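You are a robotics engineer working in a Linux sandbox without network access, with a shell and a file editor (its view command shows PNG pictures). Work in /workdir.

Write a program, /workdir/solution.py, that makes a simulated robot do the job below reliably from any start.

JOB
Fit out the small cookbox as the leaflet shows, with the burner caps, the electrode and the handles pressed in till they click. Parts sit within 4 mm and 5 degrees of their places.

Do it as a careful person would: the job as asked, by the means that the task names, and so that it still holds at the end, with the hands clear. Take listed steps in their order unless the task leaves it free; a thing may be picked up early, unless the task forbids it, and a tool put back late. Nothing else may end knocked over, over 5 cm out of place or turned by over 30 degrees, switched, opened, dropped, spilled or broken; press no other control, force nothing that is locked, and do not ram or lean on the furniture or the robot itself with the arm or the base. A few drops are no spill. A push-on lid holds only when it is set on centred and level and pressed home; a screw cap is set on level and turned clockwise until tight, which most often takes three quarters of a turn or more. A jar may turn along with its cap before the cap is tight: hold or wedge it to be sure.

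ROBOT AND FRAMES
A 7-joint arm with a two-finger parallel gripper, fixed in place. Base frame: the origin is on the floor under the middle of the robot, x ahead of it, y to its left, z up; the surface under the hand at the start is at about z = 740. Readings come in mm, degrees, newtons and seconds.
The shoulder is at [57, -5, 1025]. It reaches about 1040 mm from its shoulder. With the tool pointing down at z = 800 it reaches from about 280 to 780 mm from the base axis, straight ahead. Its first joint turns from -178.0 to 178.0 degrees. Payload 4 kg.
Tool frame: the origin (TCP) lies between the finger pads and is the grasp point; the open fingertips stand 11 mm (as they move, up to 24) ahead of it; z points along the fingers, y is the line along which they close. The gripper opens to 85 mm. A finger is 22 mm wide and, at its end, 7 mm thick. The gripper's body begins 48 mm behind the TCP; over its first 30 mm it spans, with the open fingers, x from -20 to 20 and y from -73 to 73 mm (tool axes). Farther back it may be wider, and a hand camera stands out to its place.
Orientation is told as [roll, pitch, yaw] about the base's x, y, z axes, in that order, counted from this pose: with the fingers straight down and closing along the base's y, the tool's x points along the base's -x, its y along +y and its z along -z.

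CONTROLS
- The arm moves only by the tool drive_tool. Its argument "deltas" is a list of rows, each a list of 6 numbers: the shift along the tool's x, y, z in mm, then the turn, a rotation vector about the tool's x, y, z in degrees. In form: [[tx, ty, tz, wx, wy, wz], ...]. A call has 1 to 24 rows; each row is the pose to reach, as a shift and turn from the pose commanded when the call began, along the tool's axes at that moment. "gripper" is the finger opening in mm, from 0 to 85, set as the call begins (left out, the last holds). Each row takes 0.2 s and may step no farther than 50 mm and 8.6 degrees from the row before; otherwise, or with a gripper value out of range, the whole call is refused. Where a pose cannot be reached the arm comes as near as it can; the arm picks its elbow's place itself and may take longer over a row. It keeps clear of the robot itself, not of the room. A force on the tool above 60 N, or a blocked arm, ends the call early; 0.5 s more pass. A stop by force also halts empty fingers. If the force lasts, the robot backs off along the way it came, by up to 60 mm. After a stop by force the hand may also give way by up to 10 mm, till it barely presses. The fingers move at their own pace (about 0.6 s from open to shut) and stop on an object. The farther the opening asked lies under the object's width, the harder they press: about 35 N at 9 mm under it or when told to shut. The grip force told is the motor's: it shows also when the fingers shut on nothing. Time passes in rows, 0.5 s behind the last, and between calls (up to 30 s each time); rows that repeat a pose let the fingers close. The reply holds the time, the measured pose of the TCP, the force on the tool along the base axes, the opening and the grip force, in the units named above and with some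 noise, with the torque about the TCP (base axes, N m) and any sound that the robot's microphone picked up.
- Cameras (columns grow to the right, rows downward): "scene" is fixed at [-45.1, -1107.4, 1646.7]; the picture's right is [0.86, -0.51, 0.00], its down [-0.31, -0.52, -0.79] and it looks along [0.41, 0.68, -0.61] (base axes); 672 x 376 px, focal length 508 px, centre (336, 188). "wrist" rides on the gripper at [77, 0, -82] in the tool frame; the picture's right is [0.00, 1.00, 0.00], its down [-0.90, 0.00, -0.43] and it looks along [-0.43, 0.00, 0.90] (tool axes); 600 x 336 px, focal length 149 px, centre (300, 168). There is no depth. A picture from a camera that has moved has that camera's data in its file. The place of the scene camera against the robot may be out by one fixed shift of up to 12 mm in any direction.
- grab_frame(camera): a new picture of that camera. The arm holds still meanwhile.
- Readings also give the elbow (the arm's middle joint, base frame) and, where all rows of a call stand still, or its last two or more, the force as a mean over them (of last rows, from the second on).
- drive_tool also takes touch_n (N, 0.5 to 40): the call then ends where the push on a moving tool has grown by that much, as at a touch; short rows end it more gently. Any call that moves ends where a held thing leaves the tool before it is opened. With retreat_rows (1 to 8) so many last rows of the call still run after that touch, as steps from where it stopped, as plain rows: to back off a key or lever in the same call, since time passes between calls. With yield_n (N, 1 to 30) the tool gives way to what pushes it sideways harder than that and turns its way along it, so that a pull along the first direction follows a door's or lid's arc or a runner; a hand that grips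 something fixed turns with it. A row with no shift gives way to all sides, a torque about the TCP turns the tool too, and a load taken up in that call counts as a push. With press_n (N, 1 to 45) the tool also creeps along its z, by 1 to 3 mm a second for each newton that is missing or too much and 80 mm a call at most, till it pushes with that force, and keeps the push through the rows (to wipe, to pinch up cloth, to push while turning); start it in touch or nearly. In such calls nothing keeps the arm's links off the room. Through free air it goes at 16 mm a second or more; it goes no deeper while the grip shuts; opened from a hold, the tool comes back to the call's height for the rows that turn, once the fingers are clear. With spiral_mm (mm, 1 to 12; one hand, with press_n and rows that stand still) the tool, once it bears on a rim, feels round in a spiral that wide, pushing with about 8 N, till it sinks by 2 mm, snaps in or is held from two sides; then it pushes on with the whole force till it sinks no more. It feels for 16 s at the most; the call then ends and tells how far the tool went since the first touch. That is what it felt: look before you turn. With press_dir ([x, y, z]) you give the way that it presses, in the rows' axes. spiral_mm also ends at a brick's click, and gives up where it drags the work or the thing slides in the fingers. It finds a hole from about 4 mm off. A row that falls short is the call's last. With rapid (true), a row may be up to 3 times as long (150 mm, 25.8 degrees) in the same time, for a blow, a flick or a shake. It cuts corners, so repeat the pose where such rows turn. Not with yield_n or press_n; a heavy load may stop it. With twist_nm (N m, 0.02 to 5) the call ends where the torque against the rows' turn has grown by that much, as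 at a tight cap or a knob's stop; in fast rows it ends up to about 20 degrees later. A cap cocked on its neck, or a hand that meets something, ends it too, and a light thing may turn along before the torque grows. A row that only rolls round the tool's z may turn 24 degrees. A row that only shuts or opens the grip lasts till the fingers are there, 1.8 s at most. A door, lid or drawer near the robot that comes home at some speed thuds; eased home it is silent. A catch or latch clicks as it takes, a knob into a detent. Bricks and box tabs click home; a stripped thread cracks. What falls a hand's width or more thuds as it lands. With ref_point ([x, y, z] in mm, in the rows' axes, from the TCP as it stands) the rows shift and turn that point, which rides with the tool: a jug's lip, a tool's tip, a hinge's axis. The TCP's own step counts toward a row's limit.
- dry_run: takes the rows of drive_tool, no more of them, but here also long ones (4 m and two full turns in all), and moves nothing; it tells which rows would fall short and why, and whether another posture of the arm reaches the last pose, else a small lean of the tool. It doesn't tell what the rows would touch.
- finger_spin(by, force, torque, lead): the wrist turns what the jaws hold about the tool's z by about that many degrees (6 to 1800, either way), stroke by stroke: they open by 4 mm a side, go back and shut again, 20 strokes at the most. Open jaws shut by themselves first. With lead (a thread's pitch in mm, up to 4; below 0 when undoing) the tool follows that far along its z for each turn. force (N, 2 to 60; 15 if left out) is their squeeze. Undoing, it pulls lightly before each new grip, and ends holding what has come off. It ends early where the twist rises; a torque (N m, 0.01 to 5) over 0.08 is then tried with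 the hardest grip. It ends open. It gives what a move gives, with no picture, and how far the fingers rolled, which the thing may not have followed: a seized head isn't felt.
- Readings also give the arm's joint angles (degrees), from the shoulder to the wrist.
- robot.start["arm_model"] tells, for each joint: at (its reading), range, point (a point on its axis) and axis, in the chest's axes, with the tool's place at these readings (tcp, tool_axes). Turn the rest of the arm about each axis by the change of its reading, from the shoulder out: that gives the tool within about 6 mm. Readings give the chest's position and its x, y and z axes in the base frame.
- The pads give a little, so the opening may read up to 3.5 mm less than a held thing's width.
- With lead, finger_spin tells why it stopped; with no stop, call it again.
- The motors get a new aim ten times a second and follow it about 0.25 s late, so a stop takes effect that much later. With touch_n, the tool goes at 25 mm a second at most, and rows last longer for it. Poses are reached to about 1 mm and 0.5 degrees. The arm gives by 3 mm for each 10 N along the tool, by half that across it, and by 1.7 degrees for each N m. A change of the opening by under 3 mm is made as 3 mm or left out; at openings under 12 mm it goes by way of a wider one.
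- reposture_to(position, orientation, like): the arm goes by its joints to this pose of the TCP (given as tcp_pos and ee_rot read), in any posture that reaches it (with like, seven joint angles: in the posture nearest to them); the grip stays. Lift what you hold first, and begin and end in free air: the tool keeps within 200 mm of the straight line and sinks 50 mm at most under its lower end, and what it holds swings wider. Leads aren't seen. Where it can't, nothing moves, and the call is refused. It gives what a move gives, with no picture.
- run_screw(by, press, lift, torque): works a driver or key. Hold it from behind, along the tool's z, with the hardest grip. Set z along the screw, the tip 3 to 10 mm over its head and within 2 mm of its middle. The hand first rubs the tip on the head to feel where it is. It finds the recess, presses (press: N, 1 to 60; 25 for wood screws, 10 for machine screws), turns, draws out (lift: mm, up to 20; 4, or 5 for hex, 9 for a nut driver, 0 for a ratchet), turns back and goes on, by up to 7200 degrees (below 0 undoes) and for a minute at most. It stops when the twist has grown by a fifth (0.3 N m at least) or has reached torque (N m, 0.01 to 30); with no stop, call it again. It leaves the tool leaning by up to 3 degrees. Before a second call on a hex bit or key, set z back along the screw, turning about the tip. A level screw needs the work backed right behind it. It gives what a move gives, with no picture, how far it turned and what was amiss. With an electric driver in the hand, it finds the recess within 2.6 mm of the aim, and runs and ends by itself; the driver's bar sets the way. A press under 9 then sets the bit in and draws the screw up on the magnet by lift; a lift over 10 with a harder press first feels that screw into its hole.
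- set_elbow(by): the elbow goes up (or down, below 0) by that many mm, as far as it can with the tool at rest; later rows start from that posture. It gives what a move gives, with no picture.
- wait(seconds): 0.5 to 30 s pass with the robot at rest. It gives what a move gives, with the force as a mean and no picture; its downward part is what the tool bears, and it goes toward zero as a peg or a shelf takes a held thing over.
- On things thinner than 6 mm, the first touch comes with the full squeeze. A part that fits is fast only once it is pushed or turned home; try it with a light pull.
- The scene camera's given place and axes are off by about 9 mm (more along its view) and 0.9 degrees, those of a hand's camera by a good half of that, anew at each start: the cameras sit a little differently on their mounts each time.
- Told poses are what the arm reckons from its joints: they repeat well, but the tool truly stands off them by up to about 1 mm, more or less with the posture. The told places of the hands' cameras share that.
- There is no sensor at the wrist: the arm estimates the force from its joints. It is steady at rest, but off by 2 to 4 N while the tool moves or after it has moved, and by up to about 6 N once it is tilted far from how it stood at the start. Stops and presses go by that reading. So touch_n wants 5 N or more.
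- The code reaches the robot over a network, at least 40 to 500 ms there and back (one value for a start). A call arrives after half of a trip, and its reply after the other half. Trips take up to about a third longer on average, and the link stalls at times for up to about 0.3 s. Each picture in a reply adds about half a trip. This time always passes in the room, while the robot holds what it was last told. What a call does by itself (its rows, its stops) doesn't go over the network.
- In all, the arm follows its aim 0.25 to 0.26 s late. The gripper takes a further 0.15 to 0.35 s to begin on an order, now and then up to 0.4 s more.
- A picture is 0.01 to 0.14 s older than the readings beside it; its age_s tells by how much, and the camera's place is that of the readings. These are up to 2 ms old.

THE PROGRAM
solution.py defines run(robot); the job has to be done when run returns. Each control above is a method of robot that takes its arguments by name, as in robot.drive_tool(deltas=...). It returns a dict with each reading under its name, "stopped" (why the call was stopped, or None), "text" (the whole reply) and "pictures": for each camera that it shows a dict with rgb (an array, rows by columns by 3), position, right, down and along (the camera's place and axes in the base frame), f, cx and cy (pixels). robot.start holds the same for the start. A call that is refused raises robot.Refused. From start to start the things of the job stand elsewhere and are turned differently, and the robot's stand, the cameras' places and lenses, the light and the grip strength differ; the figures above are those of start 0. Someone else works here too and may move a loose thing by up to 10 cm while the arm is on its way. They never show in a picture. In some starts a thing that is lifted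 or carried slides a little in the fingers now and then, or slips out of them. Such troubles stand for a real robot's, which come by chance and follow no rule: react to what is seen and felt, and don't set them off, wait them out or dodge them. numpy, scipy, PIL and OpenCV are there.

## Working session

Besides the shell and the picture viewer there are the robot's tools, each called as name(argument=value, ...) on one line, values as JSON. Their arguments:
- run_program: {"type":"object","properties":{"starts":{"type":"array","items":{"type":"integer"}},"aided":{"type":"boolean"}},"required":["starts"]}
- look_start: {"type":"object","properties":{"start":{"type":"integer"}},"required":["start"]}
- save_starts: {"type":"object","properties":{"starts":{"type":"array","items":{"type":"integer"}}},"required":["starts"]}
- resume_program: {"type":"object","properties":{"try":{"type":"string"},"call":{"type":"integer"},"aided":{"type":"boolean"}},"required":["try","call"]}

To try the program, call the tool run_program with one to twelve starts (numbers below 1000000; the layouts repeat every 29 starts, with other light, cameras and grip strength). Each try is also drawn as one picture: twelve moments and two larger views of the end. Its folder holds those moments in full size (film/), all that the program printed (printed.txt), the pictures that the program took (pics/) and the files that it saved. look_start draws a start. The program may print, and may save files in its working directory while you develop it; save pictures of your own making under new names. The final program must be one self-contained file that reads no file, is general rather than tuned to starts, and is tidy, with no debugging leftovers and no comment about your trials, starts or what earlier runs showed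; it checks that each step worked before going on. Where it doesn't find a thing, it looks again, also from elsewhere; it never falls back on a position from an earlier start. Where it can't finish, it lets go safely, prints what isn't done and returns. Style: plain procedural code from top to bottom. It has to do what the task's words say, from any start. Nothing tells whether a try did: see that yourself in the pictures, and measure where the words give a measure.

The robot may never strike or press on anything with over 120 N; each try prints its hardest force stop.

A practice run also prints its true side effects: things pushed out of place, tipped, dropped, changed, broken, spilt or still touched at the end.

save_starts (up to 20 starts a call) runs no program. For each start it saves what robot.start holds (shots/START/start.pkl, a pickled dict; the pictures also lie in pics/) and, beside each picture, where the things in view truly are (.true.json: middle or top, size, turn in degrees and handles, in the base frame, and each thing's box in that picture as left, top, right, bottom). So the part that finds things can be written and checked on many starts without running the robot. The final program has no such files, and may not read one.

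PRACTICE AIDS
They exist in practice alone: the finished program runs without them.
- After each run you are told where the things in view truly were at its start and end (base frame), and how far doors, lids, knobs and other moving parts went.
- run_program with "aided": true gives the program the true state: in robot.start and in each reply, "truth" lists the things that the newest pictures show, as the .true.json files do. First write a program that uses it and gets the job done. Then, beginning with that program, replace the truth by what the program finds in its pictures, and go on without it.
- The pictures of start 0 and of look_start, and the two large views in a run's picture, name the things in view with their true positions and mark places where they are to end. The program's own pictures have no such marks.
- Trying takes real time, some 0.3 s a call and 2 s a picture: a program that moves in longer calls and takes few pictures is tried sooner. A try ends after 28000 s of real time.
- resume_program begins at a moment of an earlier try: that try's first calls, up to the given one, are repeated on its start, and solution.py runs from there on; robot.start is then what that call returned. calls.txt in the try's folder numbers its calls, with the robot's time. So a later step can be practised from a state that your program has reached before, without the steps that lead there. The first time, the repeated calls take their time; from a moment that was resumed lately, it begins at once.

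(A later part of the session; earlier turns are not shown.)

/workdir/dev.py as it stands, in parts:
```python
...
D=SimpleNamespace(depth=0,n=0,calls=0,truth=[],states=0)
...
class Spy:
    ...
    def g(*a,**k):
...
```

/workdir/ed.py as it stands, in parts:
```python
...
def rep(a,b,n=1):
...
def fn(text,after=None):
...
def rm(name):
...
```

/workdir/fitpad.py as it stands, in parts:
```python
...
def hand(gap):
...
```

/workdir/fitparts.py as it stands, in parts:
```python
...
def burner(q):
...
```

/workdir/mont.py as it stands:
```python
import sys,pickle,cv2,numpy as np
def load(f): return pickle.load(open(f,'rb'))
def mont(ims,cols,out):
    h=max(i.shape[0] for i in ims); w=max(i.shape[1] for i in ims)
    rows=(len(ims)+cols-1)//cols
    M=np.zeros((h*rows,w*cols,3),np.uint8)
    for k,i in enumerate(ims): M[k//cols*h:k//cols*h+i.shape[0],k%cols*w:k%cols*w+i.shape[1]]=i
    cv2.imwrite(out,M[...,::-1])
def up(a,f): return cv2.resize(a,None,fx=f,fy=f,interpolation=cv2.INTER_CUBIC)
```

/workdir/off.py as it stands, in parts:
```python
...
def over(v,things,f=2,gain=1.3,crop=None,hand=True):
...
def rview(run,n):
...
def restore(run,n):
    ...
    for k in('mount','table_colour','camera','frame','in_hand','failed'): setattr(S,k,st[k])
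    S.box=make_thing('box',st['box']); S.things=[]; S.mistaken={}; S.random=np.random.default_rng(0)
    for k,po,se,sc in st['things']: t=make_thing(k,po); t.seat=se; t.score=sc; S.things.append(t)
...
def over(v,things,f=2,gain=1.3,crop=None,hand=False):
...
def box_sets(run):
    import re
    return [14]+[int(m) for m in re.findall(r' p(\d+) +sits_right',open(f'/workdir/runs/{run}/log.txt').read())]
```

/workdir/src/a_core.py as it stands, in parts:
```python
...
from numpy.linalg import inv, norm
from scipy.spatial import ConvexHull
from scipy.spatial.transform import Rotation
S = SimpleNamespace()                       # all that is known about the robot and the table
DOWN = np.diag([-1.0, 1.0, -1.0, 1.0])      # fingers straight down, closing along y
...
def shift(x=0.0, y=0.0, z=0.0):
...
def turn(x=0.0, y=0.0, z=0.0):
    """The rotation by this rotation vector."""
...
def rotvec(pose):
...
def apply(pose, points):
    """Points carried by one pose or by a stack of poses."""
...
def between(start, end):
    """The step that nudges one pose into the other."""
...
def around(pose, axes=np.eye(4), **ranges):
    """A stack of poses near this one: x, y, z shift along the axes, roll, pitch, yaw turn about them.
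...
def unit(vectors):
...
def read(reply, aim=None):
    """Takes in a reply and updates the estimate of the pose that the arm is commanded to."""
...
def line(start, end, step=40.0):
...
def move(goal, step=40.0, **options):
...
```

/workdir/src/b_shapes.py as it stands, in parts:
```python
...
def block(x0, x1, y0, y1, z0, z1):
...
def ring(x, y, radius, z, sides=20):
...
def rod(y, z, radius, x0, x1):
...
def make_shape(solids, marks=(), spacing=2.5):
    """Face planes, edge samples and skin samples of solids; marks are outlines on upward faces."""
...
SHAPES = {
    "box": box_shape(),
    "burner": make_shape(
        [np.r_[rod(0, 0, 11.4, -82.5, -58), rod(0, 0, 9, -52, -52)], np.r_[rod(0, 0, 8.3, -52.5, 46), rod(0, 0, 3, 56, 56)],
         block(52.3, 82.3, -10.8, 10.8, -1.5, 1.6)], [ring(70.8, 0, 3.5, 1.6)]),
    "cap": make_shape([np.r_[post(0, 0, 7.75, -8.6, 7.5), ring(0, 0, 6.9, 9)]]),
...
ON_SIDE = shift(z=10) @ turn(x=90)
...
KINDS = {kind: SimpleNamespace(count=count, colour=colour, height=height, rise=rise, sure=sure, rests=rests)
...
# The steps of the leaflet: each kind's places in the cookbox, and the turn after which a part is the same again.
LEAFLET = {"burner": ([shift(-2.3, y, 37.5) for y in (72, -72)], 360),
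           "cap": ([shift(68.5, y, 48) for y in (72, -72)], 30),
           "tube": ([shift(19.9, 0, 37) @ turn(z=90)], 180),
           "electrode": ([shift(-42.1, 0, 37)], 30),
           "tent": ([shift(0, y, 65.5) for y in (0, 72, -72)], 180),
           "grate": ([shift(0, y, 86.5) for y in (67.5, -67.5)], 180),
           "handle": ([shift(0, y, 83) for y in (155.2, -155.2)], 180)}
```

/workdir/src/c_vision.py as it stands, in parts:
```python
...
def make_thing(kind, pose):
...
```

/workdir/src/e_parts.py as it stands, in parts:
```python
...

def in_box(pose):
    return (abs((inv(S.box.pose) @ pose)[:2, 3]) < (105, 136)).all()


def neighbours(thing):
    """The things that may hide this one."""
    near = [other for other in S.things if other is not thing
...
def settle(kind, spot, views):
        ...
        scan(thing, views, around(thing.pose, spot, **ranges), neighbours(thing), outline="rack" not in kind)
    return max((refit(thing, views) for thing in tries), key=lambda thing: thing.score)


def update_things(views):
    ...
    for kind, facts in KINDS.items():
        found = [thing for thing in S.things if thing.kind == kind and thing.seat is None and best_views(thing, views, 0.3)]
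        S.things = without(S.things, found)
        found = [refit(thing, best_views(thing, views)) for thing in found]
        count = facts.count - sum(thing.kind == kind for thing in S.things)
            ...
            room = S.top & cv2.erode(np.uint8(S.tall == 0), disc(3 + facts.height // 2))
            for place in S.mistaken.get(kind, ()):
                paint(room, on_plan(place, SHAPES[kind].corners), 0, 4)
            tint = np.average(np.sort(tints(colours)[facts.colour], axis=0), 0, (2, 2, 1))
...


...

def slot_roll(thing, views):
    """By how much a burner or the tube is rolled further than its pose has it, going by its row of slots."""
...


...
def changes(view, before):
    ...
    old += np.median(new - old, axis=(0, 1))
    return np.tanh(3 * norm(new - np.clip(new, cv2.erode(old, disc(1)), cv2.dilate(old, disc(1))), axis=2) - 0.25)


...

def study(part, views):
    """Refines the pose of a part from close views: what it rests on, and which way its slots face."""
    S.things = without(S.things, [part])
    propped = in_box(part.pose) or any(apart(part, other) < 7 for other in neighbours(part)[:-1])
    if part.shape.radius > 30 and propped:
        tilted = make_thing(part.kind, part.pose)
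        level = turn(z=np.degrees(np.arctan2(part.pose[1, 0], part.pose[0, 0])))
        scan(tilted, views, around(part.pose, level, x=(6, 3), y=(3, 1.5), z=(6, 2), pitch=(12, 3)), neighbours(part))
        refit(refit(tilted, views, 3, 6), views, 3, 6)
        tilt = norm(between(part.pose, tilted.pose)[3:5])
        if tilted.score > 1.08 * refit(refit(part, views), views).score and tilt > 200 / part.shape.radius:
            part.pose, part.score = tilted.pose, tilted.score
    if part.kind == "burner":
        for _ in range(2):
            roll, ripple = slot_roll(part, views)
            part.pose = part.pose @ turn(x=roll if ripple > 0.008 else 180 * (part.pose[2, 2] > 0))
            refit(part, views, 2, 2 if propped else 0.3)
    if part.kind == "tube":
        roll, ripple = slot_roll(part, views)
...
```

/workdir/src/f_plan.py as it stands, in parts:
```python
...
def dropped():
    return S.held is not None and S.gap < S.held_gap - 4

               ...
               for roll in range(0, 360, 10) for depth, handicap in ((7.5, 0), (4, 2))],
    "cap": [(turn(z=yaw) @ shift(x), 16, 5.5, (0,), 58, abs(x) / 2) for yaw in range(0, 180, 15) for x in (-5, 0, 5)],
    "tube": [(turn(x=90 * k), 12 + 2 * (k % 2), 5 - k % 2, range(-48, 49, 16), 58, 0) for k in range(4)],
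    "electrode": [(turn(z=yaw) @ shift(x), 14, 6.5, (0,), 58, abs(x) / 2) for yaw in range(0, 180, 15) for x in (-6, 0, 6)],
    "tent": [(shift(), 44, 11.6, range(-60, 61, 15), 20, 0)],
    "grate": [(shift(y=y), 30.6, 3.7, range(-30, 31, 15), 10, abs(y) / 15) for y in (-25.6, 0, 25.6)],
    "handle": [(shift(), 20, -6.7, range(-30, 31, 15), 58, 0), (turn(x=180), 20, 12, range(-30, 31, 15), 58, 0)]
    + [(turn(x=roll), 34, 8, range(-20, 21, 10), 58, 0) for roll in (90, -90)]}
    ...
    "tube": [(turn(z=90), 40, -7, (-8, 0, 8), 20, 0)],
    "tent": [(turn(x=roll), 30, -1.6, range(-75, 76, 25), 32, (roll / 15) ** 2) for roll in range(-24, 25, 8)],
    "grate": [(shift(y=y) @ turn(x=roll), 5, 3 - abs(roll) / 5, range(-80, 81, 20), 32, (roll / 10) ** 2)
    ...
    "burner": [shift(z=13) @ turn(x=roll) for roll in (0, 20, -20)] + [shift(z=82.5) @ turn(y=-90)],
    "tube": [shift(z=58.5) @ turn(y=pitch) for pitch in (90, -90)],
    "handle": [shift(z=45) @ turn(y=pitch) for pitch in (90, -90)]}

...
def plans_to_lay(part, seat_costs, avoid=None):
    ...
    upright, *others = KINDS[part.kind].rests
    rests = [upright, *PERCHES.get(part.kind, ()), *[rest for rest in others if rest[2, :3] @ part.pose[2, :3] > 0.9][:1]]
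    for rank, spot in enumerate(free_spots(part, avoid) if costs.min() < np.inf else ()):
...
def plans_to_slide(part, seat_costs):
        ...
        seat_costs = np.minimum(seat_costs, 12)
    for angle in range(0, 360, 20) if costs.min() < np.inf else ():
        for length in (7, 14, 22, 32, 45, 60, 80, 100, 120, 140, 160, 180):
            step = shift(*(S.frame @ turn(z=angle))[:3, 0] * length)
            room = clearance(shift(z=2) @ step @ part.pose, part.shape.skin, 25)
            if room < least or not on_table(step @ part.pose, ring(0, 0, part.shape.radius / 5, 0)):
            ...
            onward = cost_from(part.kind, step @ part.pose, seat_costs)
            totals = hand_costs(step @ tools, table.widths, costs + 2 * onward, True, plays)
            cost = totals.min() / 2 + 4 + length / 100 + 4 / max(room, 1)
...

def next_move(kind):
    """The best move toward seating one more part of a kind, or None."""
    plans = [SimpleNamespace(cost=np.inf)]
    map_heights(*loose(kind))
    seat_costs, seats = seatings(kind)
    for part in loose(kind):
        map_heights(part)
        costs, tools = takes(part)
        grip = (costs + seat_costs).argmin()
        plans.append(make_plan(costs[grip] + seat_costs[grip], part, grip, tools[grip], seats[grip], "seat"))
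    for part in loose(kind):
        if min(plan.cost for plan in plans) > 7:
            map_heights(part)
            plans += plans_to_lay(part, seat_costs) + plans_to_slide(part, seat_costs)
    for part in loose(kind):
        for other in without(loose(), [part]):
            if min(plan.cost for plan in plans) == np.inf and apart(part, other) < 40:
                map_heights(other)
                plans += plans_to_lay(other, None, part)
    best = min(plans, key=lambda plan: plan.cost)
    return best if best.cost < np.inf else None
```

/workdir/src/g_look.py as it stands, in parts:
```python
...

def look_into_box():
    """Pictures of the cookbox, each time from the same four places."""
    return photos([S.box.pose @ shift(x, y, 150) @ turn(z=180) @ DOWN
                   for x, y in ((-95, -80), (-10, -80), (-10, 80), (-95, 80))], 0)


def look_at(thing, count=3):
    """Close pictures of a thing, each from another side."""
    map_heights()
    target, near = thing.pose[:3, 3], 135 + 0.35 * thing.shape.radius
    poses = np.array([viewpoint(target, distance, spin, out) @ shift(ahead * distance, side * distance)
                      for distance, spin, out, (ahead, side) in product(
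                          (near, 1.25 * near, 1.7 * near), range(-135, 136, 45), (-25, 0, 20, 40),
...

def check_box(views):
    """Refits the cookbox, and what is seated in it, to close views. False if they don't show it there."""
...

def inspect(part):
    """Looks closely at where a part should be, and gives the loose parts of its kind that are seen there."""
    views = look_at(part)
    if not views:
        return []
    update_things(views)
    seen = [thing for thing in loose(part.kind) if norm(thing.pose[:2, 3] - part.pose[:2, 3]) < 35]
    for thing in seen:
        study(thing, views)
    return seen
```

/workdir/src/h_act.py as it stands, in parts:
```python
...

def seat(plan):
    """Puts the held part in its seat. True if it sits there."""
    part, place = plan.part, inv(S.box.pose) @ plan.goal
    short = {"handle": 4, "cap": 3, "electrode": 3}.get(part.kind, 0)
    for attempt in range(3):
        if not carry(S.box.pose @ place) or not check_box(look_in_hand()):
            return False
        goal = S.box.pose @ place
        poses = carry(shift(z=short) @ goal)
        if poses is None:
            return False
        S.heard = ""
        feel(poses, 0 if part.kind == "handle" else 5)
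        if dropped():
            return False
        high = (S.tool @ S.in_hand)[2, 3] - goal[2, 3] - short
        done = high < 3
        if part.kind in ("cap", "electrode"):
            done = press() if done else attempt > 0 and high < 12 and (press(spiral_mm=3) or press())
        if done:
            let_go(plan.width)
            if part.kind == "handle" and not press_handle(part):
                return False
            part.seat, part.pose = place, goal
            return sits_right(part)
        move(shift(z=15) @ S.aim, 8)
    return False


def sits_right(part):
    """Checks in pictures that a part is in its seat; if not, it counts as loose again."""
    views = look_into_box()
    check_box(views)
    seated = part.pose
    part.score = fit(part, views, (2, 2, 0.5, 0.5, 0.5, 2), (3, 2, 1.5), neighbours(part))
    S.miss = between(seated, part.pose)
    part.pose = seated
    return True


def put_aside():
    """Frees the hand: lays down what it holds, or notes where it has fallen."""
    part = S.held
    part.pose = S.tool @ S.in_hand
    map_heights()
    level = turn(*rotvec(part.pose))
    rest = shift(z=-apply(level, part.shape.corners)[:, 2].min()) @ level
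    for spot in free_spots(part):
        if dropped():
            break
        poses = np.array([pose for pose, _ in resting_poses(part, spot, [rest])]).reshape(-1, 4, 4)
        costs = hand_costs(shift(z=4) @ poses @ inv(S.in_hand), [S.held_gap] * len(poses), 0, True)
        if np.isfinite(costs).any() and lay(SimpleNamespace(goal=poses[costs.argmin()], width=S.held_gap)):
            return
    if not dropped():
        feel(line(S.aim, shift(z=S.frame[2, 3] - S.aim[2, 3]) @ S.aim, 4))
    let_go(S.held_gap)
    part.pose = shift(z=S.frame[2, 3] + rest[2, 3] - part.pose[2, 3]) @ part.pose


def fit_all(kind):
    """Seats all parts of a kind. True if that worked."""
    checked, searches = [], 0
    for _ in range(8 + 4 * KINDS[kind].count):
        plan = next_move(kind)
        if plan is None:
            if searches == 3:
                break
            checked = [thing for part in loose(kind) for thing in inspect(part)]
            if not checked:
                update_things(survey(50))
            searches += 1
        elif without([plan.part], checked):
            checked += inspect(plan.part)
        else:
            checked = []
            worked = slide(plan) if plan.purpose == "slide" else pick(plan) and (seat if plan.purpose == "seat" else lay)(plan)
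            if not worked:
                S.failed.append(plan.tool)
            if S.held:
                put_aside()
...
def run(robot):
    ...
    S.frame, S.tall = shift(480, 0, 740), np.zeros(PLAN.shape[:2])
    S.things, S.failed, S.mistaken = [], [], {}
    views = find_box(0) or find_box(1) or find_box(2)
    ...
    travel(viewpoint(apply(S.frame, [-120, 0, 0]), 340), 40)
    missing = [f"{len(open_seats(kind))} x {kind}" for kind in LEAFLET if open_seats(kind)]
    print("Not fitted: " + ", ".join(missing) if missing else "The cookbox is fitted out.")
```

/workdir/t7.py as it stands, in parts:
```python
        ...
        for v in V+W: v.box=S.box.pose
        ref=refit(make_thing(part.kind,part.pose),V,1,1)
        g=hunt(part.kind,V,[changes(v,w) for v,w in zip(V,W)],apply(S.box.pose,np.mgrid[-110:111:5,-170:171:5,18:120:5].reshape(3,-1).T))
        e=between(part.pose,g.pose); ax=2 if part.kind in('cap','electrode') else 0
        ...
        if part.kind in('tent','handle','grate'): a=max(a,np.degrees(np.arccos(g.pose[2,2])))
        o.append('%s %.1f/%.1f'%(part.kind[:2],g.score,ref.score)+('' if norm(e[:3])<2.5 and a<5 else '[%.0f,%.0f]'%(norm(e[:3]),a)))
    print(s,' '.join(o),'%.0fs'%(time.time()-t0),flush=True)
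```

```bash
cd /workdir && python - <<'E'
from ed import *
rep('from scipy.spatial import ConvexHull','from scipy.ndimage import map_coordinates\nfrom scipy.spatial import ConvexHull')
rep('''    return np.tanh(3 * norm(new - np.clip(new, cv2.erode(old, disc(1)), cv2.dilate(old, disc(1))), axis=2) - 0.25)''',
'''    return np.tanh(5 * norm(new - np.clip(new, cv2.erode(old, disc(1)), cv2.dilate(old, disc(1))), axis=2))''')
fn('''
def hunt(kind, views, cues, place):
    """The best guess at a part that may lie any way near a place, from maps of where each view hints at it."""
    corner = shift(*place[:2], S.frame[2, 3]) @ shift(-200, -200) @ np.diag([5, 5, 5, 1])
    cells = apply(corner, np.moveaxis(np.mgrid[:81, :81, :30], 0, -1))
    space, free = np.full(cells.shape[:3], -1.0), clearance(np.eye(4), cells[..., None, :] + [0, 0, 2]) > 0
    seen = np.array([in_sight(view, cells[free], [S.box, *S.things]) for view in views])
    hints = np.array([np.log(0.05 + 2 * sample(cue, project(view, cells[free]))) for view, cue in zip(views, cues)])
    space[free] = np.maximum((hints * seen).sum(0) / (seen.sum(0) + 1.5), -0.3) * np.where(seen.sum(0) > 1, 1, 0.3)

    def merit(poses):
        return map_coordinates(space, apply(inv(corner) @ poses, core).T, order=1, cval=-1).mean(0) - poses[:, 2, 3] / 500

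    best, rough, shape = make_thing(kind, shift(*place)), make_thing(kind, None), SHAPES[kind]
    core = S.random.choice(shape.skin, 150)
    for _ in range(4):
        chance = np.maximum(space.ravel(), 0.001) ** 4
        poses = np.array([shift(*spot) @ turn(z=S.random.uniform(0, 360)) @ turn(*rotvec(S.random.choice(KINDS[kind].rests)))
                          for spot in S.random.choice(cells.reshape(-1, 3), 3000, p=chance / chance.sum())])
        breed(rough, poses, merit, np.geomspace(2 + shape.radius / 10, 1.5, 14), 2000)
        S.dbg.append(rough.pose)
        level = rough.pose @ turn(x=np.degrees(np.arctan2(-rough.pose[2, 1], rough.pose[2, 2])))
        tries = [polish(make_thing(kind, pose), views, (3, 2, 1.5, 1), 200) for pose in VARIANTS[kind](rough.pose, level)]
        for thing in sorted(tries, key=lambda thing: -thing.score)[:2]:
            best = max(best, thing, polish(make_thing(kind, thing.pose), views, (5, 4, 3, 2, 1.5, 1)), key=lambda thing: thing.score)
        if best.score > 1.2:
            break
        space[(abs(apply(inv(rough.pose), cells)) < shape.corners.max(0) + 3).all(-1) & (space > 0)] *= 0.7
    return best
''')
s=open('t7.py').read()
s=s.replace("apply(S.box.pose,np.mgrid[-110:111:5,-170:171:5,18:120:5].reshape(3,-1).T))","S.box.pose[:3,3])").replace("        ref=refit","        if part.kind in('cap','electrode','tube'): continue\n        S.dbg=[]; map_heights()\n        ref=refit").replace("o.append('%s %.1f/%.1f'%(part.kind[:2],g.score,ref.score)","o.append('%s %.1f/%.1f r%s'%(part.kind[:2],g.score,ref.score,','.join('%.0f'%norm(p[:3,3]-part.pose[:3,3]) for p in S.dbg))")
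open('t7.py','w').write(s)
E
export OMP_NUM_THREADS=1 OPENBLAS_NUM_THREADS=1; python t7.py 3 0 > /tmp/a.txt 2>&1 & python t7.py 8 6; wait; cat /tmp/a.txt
```

```text
8 bu 1.5/1.6 r15 bu 1.6/1.6 r11,5 te 0.9/1.4 r14,18,17,10[7,24] te 1.3/1.5 r13[1,7] te 1.4/1.4 r11 gr 1.9/1.9 r6 gr 1.9/1.9 r14 ha 2.0/1.9 r12 ha 1.8/1.8 r7 75s
6 bu 1.4/1.3 r10 bu 1.3/1.3 r4 te 1.3/1.3 r17 te 1.5/1.5 r36,2,57,3 te 1.6/1.6 r11 gr 2.0/2.0 r5 gr 1.4/2.0 r23[26,0] ha 1.8/1.8 r365,11 ha 1.7/1.7 r7 78s
3 bu 1.4/1.5 r12 bu 1.4/1.4 r6 te 1.5/1.5 r18 te 1.4/1.4 r37,7 te 1.8/1.8 r6 gr 2.0/2.0 r5 gr 2.0/0.9 r9[8,3] ha 1.9/1.9 r10 ha 1.8/1.8 r8 64s
0 bu 1.5/1.5 r5 bu 1.4/1.4 r14 te 1.5/1.5 r15 te 1.5/1.5 r11 te 1.3/1.3 r8 gr 1.9/2.0 r6[4,0] gr 1.8/2.0 r22[25,0] ha 1.7/1.6 r10 ha 1.8/1.8 r148,152,7 67s
```

```bash
cd /workdir && grep -h check_box runs/015_*/log.txt | grep -o ' s0\.[0-9]*' | sort | uniq -c | head -12 | tr '\n' ' '; python - <<'E'
from ed import *
import re
s=open('src/e_parts.py').read(); s=re.sub(r'VARIANTS = \{.*?\n\n\n','',s,flags=re.S); open('src/e_parts.py','w').write(s)
fn('''
def in_box(pose):
    """Whether a place lies in the cookbox or on top of it."""
    x, y, z = abs(inv(S.box.pose) @ pose)[:3, 3]
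    return x < 110 and y < (168 if z > 60 else 140)
''')
fn('''
def realign(thing, views, tilt=0.05):
    """Refits a thing, and tries it further along its own axes, where repeated edges may have misled the fit."""
    refit(thing, views, 1 if tilt > 1 else None, tilt)
    for ranges in dict(x=(3, 1), y=(28, 1)), dict(x=(24, 1), y=(3, 1)):
        trial = make_thing(thing.kind, thing.pose)
        scan(trial, views, around(thing.pose, thing.pose, **ranges), neighbours(thing))
        if refit(trial, views, 1 if tilt > 1 else None, tilt).score > thing.score:
            thing.pose, thing.score = trial.pose, trial.score
    return thing


def polished(kind, pose, views, spreads=(4, 3, 2, 1.5, 1), count=600):
    """A part fitted from a pose that may be tilted any way and be off by about the first of these spreads."""
    thing = make_thing(kind, pose)
    others = neighbours(thing)
    for reach, part in (2.5, spreads[:-2]), (1.5, spreads[-2:]):
        breed(thing, [thing.pose], lambda poses: edge_merit(thing, views, poses, others, reach=reach), part, count)
    return refit(refit(thing, views, 3, 6), views, 3, 6)
''','slot_roll')
rm('polish')
fn('''
def best_of(things):
    return max(things, key=lambda thing: thing.score)
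''','without')
rep('return max((refit(thing, views) for thing in tries), key=lambda thing: thing.score)','return best_of(refit(thing, views) for thing in tries)')
fn('''
def hunt(kind, views, cues, place):
    """The best guess at a part that may lie any way near a place, from maps of where each view hints at it."""
    map_heights()
    corner = shift(*place[:2] - 200, S.frame[2, 3]) @ np.diag([5, 5, 5, 1])
    cells = apply(corner, np.moveaxis(np.mgrid[:81, :81, :30], 0, -1))
    space, free = np.full(cells.shape[:3], -0.6), clearance(shift(z=3), cells[..., None, :]) > 0
    free &= sample(S.top, on_plan(shift(), cells), cv2.INTER_NEAREST) > 0
    seen = np.array([in_sight(view, cells[free], [S.box, *S.things]) for view in views])
    hints = np.array([np.log(0.05 + 2 * sample(cue, project(view, cells[free]))) for view, cue in zip(views, cues)])
    space[free] = np.maximum((hints * seen).sum(0) / (seen.sum(0) + 1.5), -0.3) * np.where(seen.sum(0) > 1, 1, 0.3)
    best, rough, shape = make_thing(kind, shift(*place)), make_thing(kind, None), SHAPES[kind]
    core = 0.9 * S.random.choice(shape.skin, 150)

    def filling(poses):
        return map_coordinates(space, apply(inv(corner) @ poses, core).T, order=1, cval=-0.6).mean(0)

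    for _ in range(4):
        chance = np.maximum(space.ravel(), 0.001) ** 4
        poses = np.array([shift(*spot) @ turn(z=S.random.uniform(0, 360)) @ turn(*rotvec(S.random.choice(KINDS[kind].rests)))
                          for spot in S.random.choice(cells.reshape(-1, 3), 3000, p=chance / chance.sum())])
        breed(rough, poses, lambda poses: filling(poses) - poses[:, 2, 3] / 500,
              np.geomspace(2 + shape.radius / 10, 1.5, 14), 2000)
        level = rough.pose @ turn(x=np.degrees(np.arctan2(-rough.pose[2, 1], rough.pose[2, 2])))
        poses = [rough.pose @ turn(x=roll) for roll in (0, 180)]
        poses += [level @ turn(z=yaw) @ turn(x=roll) for yaw in range(0, LEAFLET[kind][1], 180) for roll in range(0, 360, 45)]
        tries = [polished(kind, pose, views, (3, 2, 1.5, 1), 200) for pose in poses if filling(pose) > filling(rough.pose) - 0.25]
        tries = sorted(tries, key=lambda thing: -thing.score)[:3]
        tries = [realign(best_of([thing, polished(kind, thing.pose, views)]), views, 3) for thing in tries]
        for thing in tries:
            thing.score *= np.clip(0.7 + 2 * filling(thing.pose), 0, 1.1)
        best = best_of([best, *tries])
        if best.score > 1.35:
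            break
        tried = (abs(apply(inv(rough.pose), cells)) < shape.corners.max(0) + 6).all(-1)
        space[tried & (space > 0)] *= min(best_of(tries).score, 0.8)
    return best
''')
fn('''
def hole_end(cap, views):
    """Above 0 where the views show a cap's hole in the end that its pose has for the top."""
    votes = 0
    for view, end in product(views, (1, -1)):
        points = apply(cap.pose, np.r_[ring(0, 0, 1, 9.2 * end), ring(0, 0, 5, 9.2 * end)])
        facing = unit(view.told[:3, 3] - points[0]) @ cap.pose[:3, 2] * end
        if facing > 0.3 and in_sight(view, points, neighbours(cap)).mean() > 0.9:
            middle, rim = np.median(np.log(sample(view.rgb, project(view, points))[:, 0] + 8).reshape(2, -1), axis=1)
            votes += end * facing * np.clip(rim - middle - 0.25, -0.25, 0.5)
    return votes


def turn_to_match(part, views):
    """Among the poses that give a part the same outline, takes the one that its slots or its hole bear out."""
    if part.kind in ("burner", "tube"):
        for _ in range(2):
            roll, ripple = slot_roll(part, views)
            roll = 90 * round(roll / 90) if part.kind == "tube" else roll
            part.pose = part.pose @ turn(x=roll if ripple > 0.008 else 180 * (part.pose[2, 2] > 0))
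            refit(part, views, 2, 1 if part.kind == "burner" else 0.05)
    if (part.kind == "grate" and part.pose[2, 2] < 0) or (part.kind == "cap" and hole_end(part, views) > 0):
        part.pose = part.pose @ turn(y=180)
    if part.kind in ("cap", "electrode"):
        part.pose = part.pose @ turn(z=-np.degrees(np.arctan2(*part.pose[2, :2])))
''','slot_roll')
fn('''
def study(part, views):
    """Refines the pose of a part from close views, and adds it to the things that are known."""
    S.things = without(S.things, [part])
    realign(part, views, 3 if in_box(part.pose) else 0.05)
    propped = in_box(part.pose) or any(apart(part, other) < 7 for other in neighbours(part)[:-1] + [S.box])
    if propped:
        tilted = polished(part.kind, part.pose, views)
        tilt = norm(between(part.pose, tilted.pose)[3:5])
        if tilted.score > 1.08 * part.score and (tilt > 200 / part.shape.radius or in_box(part.pose)):
            part.pose, part.score = tilted.pose, tilted.score
    turn_to_match(part, views)
    foot = apply(inv(S.frame) @ part.pose, part.shape.corners)[:, 2].min() - (15 if in_box(part.pose) else 0.3)
    if foot < 2 or not propped:
        part.pose = shift(z=-foot) @ part.pose
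        refit(part, views, 0.02)
    S.things.append(part)
''')
rep("found = [thing for thing in S.things if thing.kind == kind and thing.seat is None and best_views(thing, views, 0.3)]",
    "found = [thing for thing in S.things if thing.kind == kind and not in_box(thing.pose) and best_views(thing, views, 0.3)]")
rep("found = [refit(thing, best_views(thing, views)) for thing in found]","found = [refit(thing, best_views(thing, views), 0.02) for thing in found]")
rep("for place in S.mistaken.get(kind, ()):\n                paint(room, on_plan(place, SHAPES[kind].corners), 0, 4)",
    "for thing in S.mistaken:\n                if thing.kind == kind:\n                    paint(room, on_plan(thing.pose, 0.3 * thing.shape.corners), 0, 5)")
# holds
rep('''"cap": [(turn(z=yaw) @ shift(x), 16, 5.5, (0,), 58, abs(x) / 2) for yaw in range(0, 180, 15) for x in (-5, 0, 5)],''',
'''"cap": [(turn(z=yaw) @ turn(y=tip) @ shift(x), 16, 5.5, (0,), 58, abs(x) / 2)
            for yaw in range(0, 180, 15) for tip in (0, 180) for x in (-5, 0, 5)]
    + [(turn(z=yaw) @ turn(x=90) @ turn(z=across), width, 5, (0,), 20, 0)
       for yaw in range(0, 360, 15) for across, width in ((0, 17.5), (90, 16))],''')
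rep('''"electrode": [(turn(z=yaw) @ shift(x), 14, 6.5, (0,), 58, abs(x) / 2) for yaw in range(0, 180, 15) for x in (-6, 0, 6)],''',
'''"electrode": [(turn(z=yaw) @ shift(x), 14, 6.5, (0,), 58, abs(x) / 2) for yaw in range(0, 180, 15) for x in (-6, 0, 6)]
    + [(turn(z=yaw) @ turn(y=90), 14, 4.5, (-6, 0, 8), 20, 0) for yaw in range(0, 360, 15)],''')
rep('''"tent": [(shift(), 44, 11.6, range(-60, 61, 15), 20, 0)],''',
'''"tent": [(shift(), 44, 11.6, range(-60, 61, 15), 20, 0), (shift(), 44, 11.6, (-15, 0, 15), 45, 3),
             (turn(x=180), 44, 2, range(-45, 46, 15), 20, 0)]
    + [(shift(0, s * 19.1, -4.5) @ turn(x=-s * 148), 6.4, 11, (-20, 0, 20), 45, 1) for s in (1, -1)],''')
rep('''"handle": [(shift(), 20, -6.7, range(-30, 31, 15), 58, 0), (turn(x=180), 20, 12, range(-30, 31, 15), 58, 0)]''',
'''"handle": [(shift(), 20, -6.7, range(-30, 31, 15), 58, 0), (shift(), 20, -9.5, (0,), 0, 5),
               (turn(x=180), 20, 12, range(-30, 31, 15), 58, 0)]''')
rep('''"tent": [(turn(x=roll), 30, -1.6, range(-75, 76, 25), 32, (roll / 15) ** 2) for roll in range(-24, 25, 8)],''',
'''"tent": [(shift(x, s * 13, 8.8) @ turn(x=s * lean) @ shift(y=s * 6.5) @ turn(z=90), 60, 4.5, (0,), 0, (lean + abs(x)) / 18)
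             for s in (1, -1) for x in (-15, 0, 15) for lean in (0, 12, 24, 36)],''')
rep('''    "tube": [shift(z=58.5) @ turn(y=pitch) for pitch in (90, -90)],
''','''    "cap": [shift(z=-2) @ ON_SIDE @ turn(z=spin) for spin in range(0, 360, 90)],
    "tube": [shift(z=58.5) @ turn(y=pitch) for pitch in (90, -90)],
    "tent": [shift(z=97) @ turn(y=pitch) for pitch in (90, -90)],
''')
rep('''*[rest for rest in others if rest[2, :3] @ part.pose[2, :3] > 0.9][:1]]''','''*sorted(others, key=lambda rest: rest[2, :3] @ part.pose[2, :3])[-1:]]''')
rep('''        for length in (7, 14, 22, 32, 45, 60, 80, 100, 120, 140, 160, 180):
            step = shift(*(S.frame @ turn(z=angle))[:3, 0] * length)
''','''        way = (S.frame @ turn(z=angle))[:3, 0]
        behind = (part.pose[:3, 3] - apply(tools, [0, 0, 20])) @ part.pose[:3, 1] * (way @ part.pose[:3, 1]) > 9
        pushes = np.where(behind | (part.kind != "tent"), costs, np.inf)
        for length in (7, 14, 22, 32, 45, 60, 80, 100, 120, 140, 160, 180) if pushes.min() < np.inf else ():
            step = shift(*way * length)
''')
rep('for angle in range(0, 360, 20) if costs.min() < np.inf else ():','for angle in range(0, 360, 20):')
rep('hand_costs(step @ tools, table.widths, costs + 2 * onward, True, plays)','hand_costs(step @ tools, table.widths, pushes + 2 * onward, True, plays)')
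rep('return S.held is not None and S.gap < S.held_gap - 4','return S.held is not None and S.gap < max(S.held_gap - 4, S.held_gap / 3)')
rep('shift(-2.3, y, 37.5)','shift(-2.2, y, 37.8)'); rep('shift(19.9, 0, 37) @','shift(19.9, 0, 37.8) @'); rep('shift(0, y, 65.5)','shift(0, y, 66)'); rep('shift(0, y, 86.5)','shift(0, y, 86.9)')
fn('''
def next_move(kind):
    """The best move toward seating one more part of a kind, or None. What lies loose in the cookbox goes first."""
    plans = [SimpleNamespace(cost=np.inf)]
    parts = [part for part in loose(kind) if in_box(part.pose)] or loose(kind)
    if not parts:
        return None
    map_heights(*parts)
    seat_costs, seats = seatings(kind)
    for part in parts:
        map_heights(part)
        costs, tools = takes(part)
        grip = (costs + seat_costs).argmin()
        plans.append(make_plan(costs[grip] + seat_costs[grip], part, grip, tools[grip], seats[grip], "seat"))
    for part in parts:
        if min(plan.cost for plan in plans) > 7:
            map_heights(part)
            plans += plans_to_lay(part, seat_costs) + plans_to_slide(part, seat_costs)
    for part in parts:
        for other in without(loose(), [part]):
            if min(plan.cost for plan in plans) == np.inf and apart(part, other) < 40:
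                map_heights(other)
                plans += plans_to_lay(other, None, part)
    best = min(plans, key=lambda plan: plan.cost)
    return best if best.cost < np.inf else None
''')
fn('''
def look_into_box():
    """Pictures of the cookbox, each time from the same four places, even after it has been moved."""
    for _ in range(2):
        views = photos([S.box.pose @ shift(0, y, 60) @ turn(y=-out) @ turn(z=180) @ DOWN @ shift(-50, 0, -135)
                        for out, y in ((22, -85), (-8, -85), (-8, 85), (22, 85))], 0)
        if check_box(views) or not check_box(views, 110):
            break
    for view in views:
        view.box = S.box.pose
    return views
''')
fn('''
def check_box(views, leeway=0):
    """Refits the cookbox, and what is seated in it, to close views. False if they don't show it within some leeway."""
    box = make_thing("box", S.box.pose)
    others = [thing for thing in S.things if thing.seat is not None and not leeway] + ([S.held] if S.held else [])
    if leeway:
        scan(box, views, around(box.pose, x=(leeway, 4), y=(leeway, 4), yaw=(8, 2)))
        scan(box, views, around(box.pose, x=(9, 1.5), y=(9, 1.5), yaw=(2.8, 0.7)), outline=False)
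    box.score = fit(box, views, (1.5, 1.5, 0.05, 0.001, 0.001, 0.5), (3, 2, 1.5), others)
    if box.score < 0.2:
        return False
    S.box = box
    for thing in S.things:
        thing.pose = thing.pose if thing.seat is None else S.box.pose @ thing.seat
    return True
''')
rm('sits_right')
fn('''
def note_if_seated(part):
    """Counts a part that needs no click as fitted, if it has been seen in an open seat."""
    for seat, yaw in product(open_seats(part.kind), range(0, 360, LEAFLET[part.kind][1])):
        place = seat @ turn(z=yaw)
        miss = between(shift(), inv(S.box.pose @ place) @ part.pose) * [1, 1, 1.2, 0.15 if part.kind == "burner" else 0.7, 1, 1]
        if part.kind not in CLICKING and part.score > 0.7 and norm(miss[:3]) < 2.8 and norm(miss[3:]) < 3:
            part.seat, part.pose = place, S.box.pose @ place


def missing(kind):
    return sum(thing.kind == kind and thing.score > 0.7 for thing in S.things) < KINDS[kind].count
''','check_box')
fn('''
def inspect(part):
    """Looks closely at where a part should be, and gives the loose parts of its kind that are seen there."""
    views, place, unsure = look_at(part), part.pose[:3, 3], 0 < part.score < 1
    if len(views) < 2:
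        return [part]
    if not in_box(part.pose):
        update_things(views)
    seen = [thing for thing in loose(part.kind) if norm(thing.pose[:2, 3] - place[:2]) < 35]
    for thing in seen:
        study(thing, views)
    if all(thing.score < 0.9 for thing in seen) and (seen or missing(part.kind)):
        S.things = without(S.things, seen)
        if not in_box(part.pose):
            seen.append(hunt(part.kind, views, [np.clip(tints(view.rgb)[KINDS[part.kind].colour], 0, 1) for view in views], place))
        seen = [thing for thing in [best_of(seen or [part])] if thing.score > 0.55]
        S.mistaken += [part] if unsure and not seen else []
        for thing in seen:
            study(thing, views)
    for thing in seen:
        note_if_seated(thing)
    return [thing for thing in seen if norm(thing.pose[:2, 3] - place[:2]) < 35]


def search_box(kind):
    """Looks for a part that has come into the cookbox, or against it, since its last pictures."""
    views, cues = [], []
    for view, before in product(look_into_box(), S.box_views):
        if norm(between(inv(view.box) @ view.tool, inv(before.box) @ before.tool)) < 25:
            views.append(view)
            cues.append(changes(view, before))
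    if len(views) > 1:
        part = hunt(kind, views, cues, S.box.pose[:3, 3])
        if part.score > 0.7:
            study(part, views)


def search(kind, place):
    """Looks for a part that is gone: around the place where it was last, in the cookbox and all over the table."""
    near = norm(place[:2] - S.box.pose[:2, 3]) < 190 + SHAPES[kind].radius
    if near:
        search_box(kind)
    if missing(kind) and not in_box(shift(*place)):
        S.things.append(make_thing(kind, shift(*place[:2], S.frame[2, 3] + 15)))
        inspect(S.things[-1])
    if missing(kind):
        update_things(survey(50))
    if missing(kind) and not near:
        search_box(kind)
''')
rep('''           "handle": ([shift(0, y, 83) for y in (155.2, -155.2)], 180)}
''','''           "handle": ([shift(0, y, 83) for y in (155.2, -155.2)], 180)}
CLICKING = {"cap": 3, "electrode": 3, "handle": 4}      # parts that click, and how far over their seats the press begins
''')
fn('''
def seat(plan):
    """Puts the held part in its seat, trying a little to each side where it meets an edge. True if it sits there."""
    part, place, side = plan.part, inv(S.box.pose) @ plan.goal, 0
    for attempt, offset in enumerate(np.array([(0, 0), (1, 0), (-1, 0), (0, 1), (0, -1)]) * (1.2 + part.shape.radius / 200)):
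        if not carry(S.box.pose @ place) or not check_box(look_in_hand()):
            return False
        if attempt == 1:
            side = np.sign((inv(S.box.pose) @ part.pose)[0, 2])
        goal = S.box.pose @ shift(*side * offset, CLICKING.get(part.kind, 0)) @ place
        poses = carry(goal)
        if poses is None:
            return False
        S.heard = ""
        feel(poses, 0 if part.kind == "handle" else 5)
        if dropped():
            return False
        high = (S.tool @ S.in_hand)[2, 3] - goal[2, 3]
        done = high < (3 if attempt < 2 else 4.4)
        if part.kind in ("cap", "electrode"):
            done = press() if done else attempt > 0 and high < 12 and (press(spiral_mm=3) or press())
        if done:
            let_go(plan.width)
            return confirm(part, place)
        move(shift(z=15) @ S.aim, 8)
    return False


def confirm(part, place):
    """Makes sure of a part that was left in a seat, by its click or else by pictures. True if it sits there."""
    if part.kind in ("cap", "electrode") or (part.kind == "handle" and (press_handle(part) or press_handle(part))):
        part.seat, part.pose, part.score = place, S.box.pose @ place, 1
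    views = look_into_box()
    if part.seat is None:
        S.things = without(S.things, [part])
        seen = [refit(make_thing(part.kind, S.box.pose @ place), views, 1, 1), polished(part.kind, part.pose, views)]
        seen = seen[int(realign(seen[1], views, 3).score > 1.12 * seen[0].score)]
        part.pose, part.score = seen.pose, seen.score
        note_if_seated(part)
        S.things.append(part)
    if part.seat is not None:
        S.box_views = views
    elif part.score < 1:
        S.things = without(S.things, [part])
        search(part.kind, part.pose[:3, 3])
    return part.seat is not None
''')
fn('''
def put_aside():
    """Lays down what the hand holds, as it is held, on a free spot of the table."""
    part = S.held
    part.pose = S.tool @ S.in_hand
    map_heights()
    level = turn(*rotvec(part.pose))
    rest = shift(z=-apply(level, part.shape.corners)[:, 2].min()) @ level
    for spot in free_spots(part):
        poses = np.array([pose for pose, _ in resting_poses(part, spot, [rest])]).reshape(-1, 4, 4)
        costs = hand_costs(shift(z=4) @ poses @ inv(S.in_hand), [S.held_gap] * len(poses), 0, True)
        if dropped() or (np.isfinite(costs).any() and lay(SimpleNamespace(goal=poses[costs.argmin()], width=S.held_gap))):
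            return
    feel(line(S.aim, shift(z=S.frame[2, 3] - S.aim[2, 3]) @ S.aim, 4))
    let_go(S.held_gap)


def carry_out(plan):
    """Makes a move, and ends with an empty hand. A part that slips out on the way is looked for at once."""
    S.failed.append(plan.tool)
    if plan.purpose == "slide":
        slide(plan)
    elif pick(plan) and not (seat if plan.purpose == "seat" else lay)(plan) and S.held and not dropped():
        S.failed.append(plan.goal @ plan.grip)
        put_aside()
        if not S.held:
            look_into_box()
    if S.held:
        place = (S.tool @ S.in_hand)[:3, 3]
        let_go(S.held_gap)
        S.things, S.mistaken = without(S.things, [plan.part]), []
        search(plan.part.kind, place)
''')
fn('''
def fit_all(kind):
    """Seats all parts of a kind, looking at each closely before every move. True if that worked."""
    checked, searches = [], 0
    for _ in range(24 + 6 * KINDS[kind].count):
        plan = next_move(kind)
        if plan is None:
            searches += 1
            checked = [thing for part in loose(kind) for thing in inspect(part)]
            if not loose(kind) and open_seats(kind):
                search(kind, S.box.pose[:3, 3])
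        elif without([plan.part], checked):
            checked += inspect(plan.part)
        else:
            checked = []
            carry_out(plan)
        if not open_seats(kind) or searches > 5:
            break
    return not open_seats(kind)
''')
rep('S.things, S.failed, S.mistaken = [], [], {}','S.things, S.failed, S.mistaken = [], [], []')
rep('''    look_into_box()
    views += survey()''','''    S.box_views = look_into_box()
    views += survey()''')
rep('''    missing = [f"{len(open_seats(kind))} x {kind}" for kind in LEAFLET if open_seats(kind)]
    print("Not fitted: " + ", ".join(missing) if missing else''','''    left = [f"{len(open_seats(kind))} x {kind}" for kind in LEAFLET if open_seats(kind)]
    print("Not fitted: " + ", ".join(left) if left else''')
E
sed -i 's/S.mistaken={}/S.mistaken=[]/' off.py t2.py; sed -i "s/ r%s'%(part.kind\[:2\],g.score,ref.score,.*S.dbg))/'%(part.kind[:2],g.score,ref.score)/" t7.py; export OMP_NUM_THREADS=1 OPENBLAS_NUM_THREADS=1; python t7.py 3 0 1 2 > /tmp/a.txt 2>&1 & python t7.py 8 6 7 4; wait; cat /tmp/a.txt
```

```text
      1  s0.23       1  s0.24       1  s0.27       2  s0.30       4  s0.31       8  s0.32       2  s0.33       1  s0.34       6  s0.35       7  s0.36       7  s0.37       7  s0.38 8 bu 1.3/1.6[1,180] bu 1.6/1.6 te 1.6/1.4 te 1.7/1.5 te 1.6/1.4 gr 1.9/1.9[5,0] gr 2.0/1.9[4,0] ha 2.1/1.8[2,5] ha 1.9/1.5[3,11] 137s
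6 bu 1.5/1.3 bu 1.2/1.3 te 1.5/1.3 te 1.6/1.5 te 1.4/1.6[6,9] gr 2.2/2.0 gr 2.2/2.0 ha 1.8/1.6[6,35] ha 1.7/1.3[2,12] 137s
7 bu 1.5/1.5[2,179] bu 1.4/1.3 te 1.5/1.4 te 1.4/1.2 te 1.6/1.4 gr 2.1/2.0[4,0] gr 2.2/2.0 ha 1.9/1.5[3,12] ha 2.0/1.8[3,15] 145s
Still running in the background as job /tmp/bash_jobs.1000/60e83d0dd217 (pid 4772).
```

```bash
cd /workdir && sleep 20; cat /tmp/bash_jobs.1000/60e83d0dd217/stdout | tail -5; python - <<'E'
from ed import *
rep('''    part, place, side = plan.part, inv(S.box.pose) @ plan.goal, 0
    for attempt, offset in enumerate(np.array([(0, 0), (1, 0), (-1, 0), (0, 1), (0, -1)]) * (1.2 + part.shape.radius / 200)):
        if not carry(S.box.pose @ place) or not check_box(look_in_hand()):
            return False
        if attempt == 1:
            side = np.sign((inv(S.box.pose) @ part.pose)[0, 2])
        goal = S.box.pose @ shift(*side * offset, CLICKING.get(part.kind, 0)) @ place
''','''    part, place, offset = plan.part, inv(S.box.pose) @ plan.goal, (0, 0)
    for attempt, guess in enumerate([(0, 0), (-1.3, 0), (1.3, 0), (0, 1.3), (0, -1.3)]):
        if not carry(S.box.pose @ place) or not check_box(look_in_hand()):
            return False
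        tipped = (inv(S.box.pose) @ part.pose)[0, 2] * part.shape.radius     # a long part tips away from the edge that it met
        offset = (offset[0] + 2 * np.sign(tipped), 0) if attempt and abs(tipped) > 3 else guess
        goal = S.box.pose @ shift(*offset, CLICKING.get(part.kind, 0)) @ place
''')
rep('''    if part.kind in ("burner", "tube"):
        for _ in range(2):''','''    if part.kind == "burner" or (part.kind == "electrode" and part.pose[2, 2] < 0.8):
        other = realign(make_thing(part.kind, part.pose @ turn(y=180)), views, 1)
        if other.score > part.score:
            part.pose, part.score = other.pose, other.score
    if part.kind in ("burner", "tube"):
        for _ in range(2):''')
rep('box.score = fit(box, views, (1.5, 1.5, 0.05, 0.001, 0.001, 0.5), (3, 2, 1.5), others)\n    if box.score < 0.2:','box.score = fit(box, views, (1.5, 1.5, 0.05, 0.001, 0.001, 0.5), (3, 2, 1.5), others)\n    if box.score < 0.17:')
E
cat > dim4.py <<'E'
from off import *
import re
from scipy.spatial import cKDTree
f=lambda r,a,b,r2,c,r3,d,r4,e,t0,t1,w,u,t,h,hr:make_shape([np.r_[rod(0,0,r,a,b),rod(0,0,r2,c,c)],np.r_[rod(0,0,r3,c-.5,d),rod(0,0,r4,e,e)],block(t0,t1,-w,w,u,t)],[ring(h,0,hr,t)])
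P=np.array([11.4,-82.5,-58,9,-52,8.3,46,3,56,52.3,82.2,10.8,-1.5,1.6,70.8,3.5]); D=[]
for s in range(10):
    run=f'015_start{s}'; B=box_sets(run); restore(run,B[2]+1); V=[rview(run,n) for n in range(B[2]-3,B[2]+1)]
    for t in S.things:
        if t.kind=='burner': D.append((V,S.mount,S.table_colour,shift(z=0.3)@t.pose,[S.box]))
    for n in map(int,re.findall(r' p(\d+) +study burner.*t[01] ',open(f'runs/{run}/log.txt').read())):
        restore(run,n+1); V=[rview(run,k) for k in range(n-2,n+1)]; t=max(loose('burner'),key=lambda t:view_worth(t,V[0])); D.append((V,S.mount,S.table_colour,t.pose,neighbours(t)))
for it in range(4):
    sh=f(*P); dP=[]
    for j in range(len(P)):
        q=f(*(P+1e-3*np.eye(len(P))[j])).points; d=(q[cKDTree(q).query(sh.points)[1]]-sh.points)*1e3; d[norm(d,axis=1)>5]=0; dP.append(d)
    dP=np.array(dP); H=np.eye(len(P))*5; g=np.zeros(len(P)); sc=[]; rv=[]
    for V,S.mount,S.table_colour,pose,oth in D:
        t=make_thing('burner',pose); t.shape=sh; sc.append(fit(t,V,(3,3,3,.01,1,3),(3,2,1.5),oth)); J=[];o=[];w=[]
        q=make_thing('burner',t.pose@turn(z=180)); q.shape=sh; rv.append(fit(q,V,(3,3,3,.01,1,3),(3,2,1.5),oth)/sc[-1])
        for v in V:
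            i=shown_edges(t,v,oth,False)
            if not len(i): continue
            m=match_edges(t,v,i,2); r=m.rates@t.pose[:3,:3]
            J.append(np.c_[np.einsum('jnk,nk->nj',dP[:,i],r),r,np.radians(np.cross(sh.points[i],r))[:,1:]]); o.append(m.offsets); w.append(m.weights*m.length/(1+(m.offsets/.7)**2))
        J,o,w=map(np.concatenate,(J,o,w)); A=J.T*w@J+1e-3*np.eye(J.shape[1]); b=J.T*w@o; n=len(P); K=A[:n,n:]@inv(A[n:,n:]); H+=A[:n,:n]-K@A[n:,:n]; g+=b[:n]-K@b[n:]
    P=P+np.linalg.solve(H,g)*1.5; print(len(D),'%.3f'%np.mean(sc),'rev %.2f %.2f'%(np.mean(rv),max(rv)),P,flush=True)
V,S.mount,S.table_colour,pose,oth=D[-1]; t=make_thing('burner',pose); t.shape=f(*P); fit(t,V,(3,3,3,.01,1,3),(3,2,1.5),oth)
mont([over(v,T,3,1.2,(t.pose[:3,3],500,400)) for T in([],[t]) for v in V],3,'v/a.png')
E
python dim4.py
```

```text
4 bu 1.0/1.1[8,179] bu 1.2/1.0[4,1] te 1.2/1.1 te 1.4/1.3 te 1.3/1.2 gr 1.8/1.6[3,0] 164s
3 bu 1.5/1.5 bu 1.3/1.4 te 1.7/1.5 te 1.6/1.4 te 1.5/1.8[2,9] gr 2.1/2.0[4,0] gr 2.2/0.9[8,3] ha 2.0/1.7[2,12] ha 1.9/1.5[4,11] 134s
0 bu 1.0/1.5[5,175] bu 1.6/1.4 te 1.6/1.5 te 1.6/1.5 te 1.4/1.3 gr 2.1/2.0[4,0] gr 2.2/2.0 ha 1.8/1.6[1,5] ha 1.9/1.5[4,9] 130s
1 bu 1.5/1.4 bu 1.3/1.2[3,2] te 1.5/1.3 te 1.5/1.4 te 1.2/1.1 gr 2.0/1.9 gr 2.1/2.0[3,0] ha 1.9/1.6[2,11] ha 1.9/1.5[3,11] 163s
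2 bu 0.9/1.3[8,169] bu 1.2/1.1 te 1.5/1.3 te 1.4/1.6[2,11] te 1.5/1.4 gr 2.2/2.1[3,0] gr 2.1/1.9 ha 2.0/1.6[4,15] ha 1.8/1.7[0,5] 168s
35 0.521 rev 0.78 0.92 [ 11.4  -82.97 -57.56   8.86 -52.15   8.3   46.12   3.34  56.21  52.06  82.11  11.14   0.29   1.89  70.98   3.47]
35 0.540 rev 0.76 0.94 [ 11.41 -83.14 -57.14   8.83 -52.27   8.3   46.19   3.67  56.25  51.92  82.06  11.16   1.61   2.03  70.95   3.48]
35 0.553 rev 0.74 0.96 [ 11.42 -83.21 -56.85   8.85 -52.33   8.3   46.16   3.77  56.27  51.83  82.03  11.16   2.11   2.14  70.91   3.49]
35 0.548 rev 0.74 0.93 [ 11.45 -83.21 -56.62   8.86 -52.32   8.3   46.13   3.82  56.05  51.82  82.03  11.16   2.09   2.13  70.91   3.48]
```

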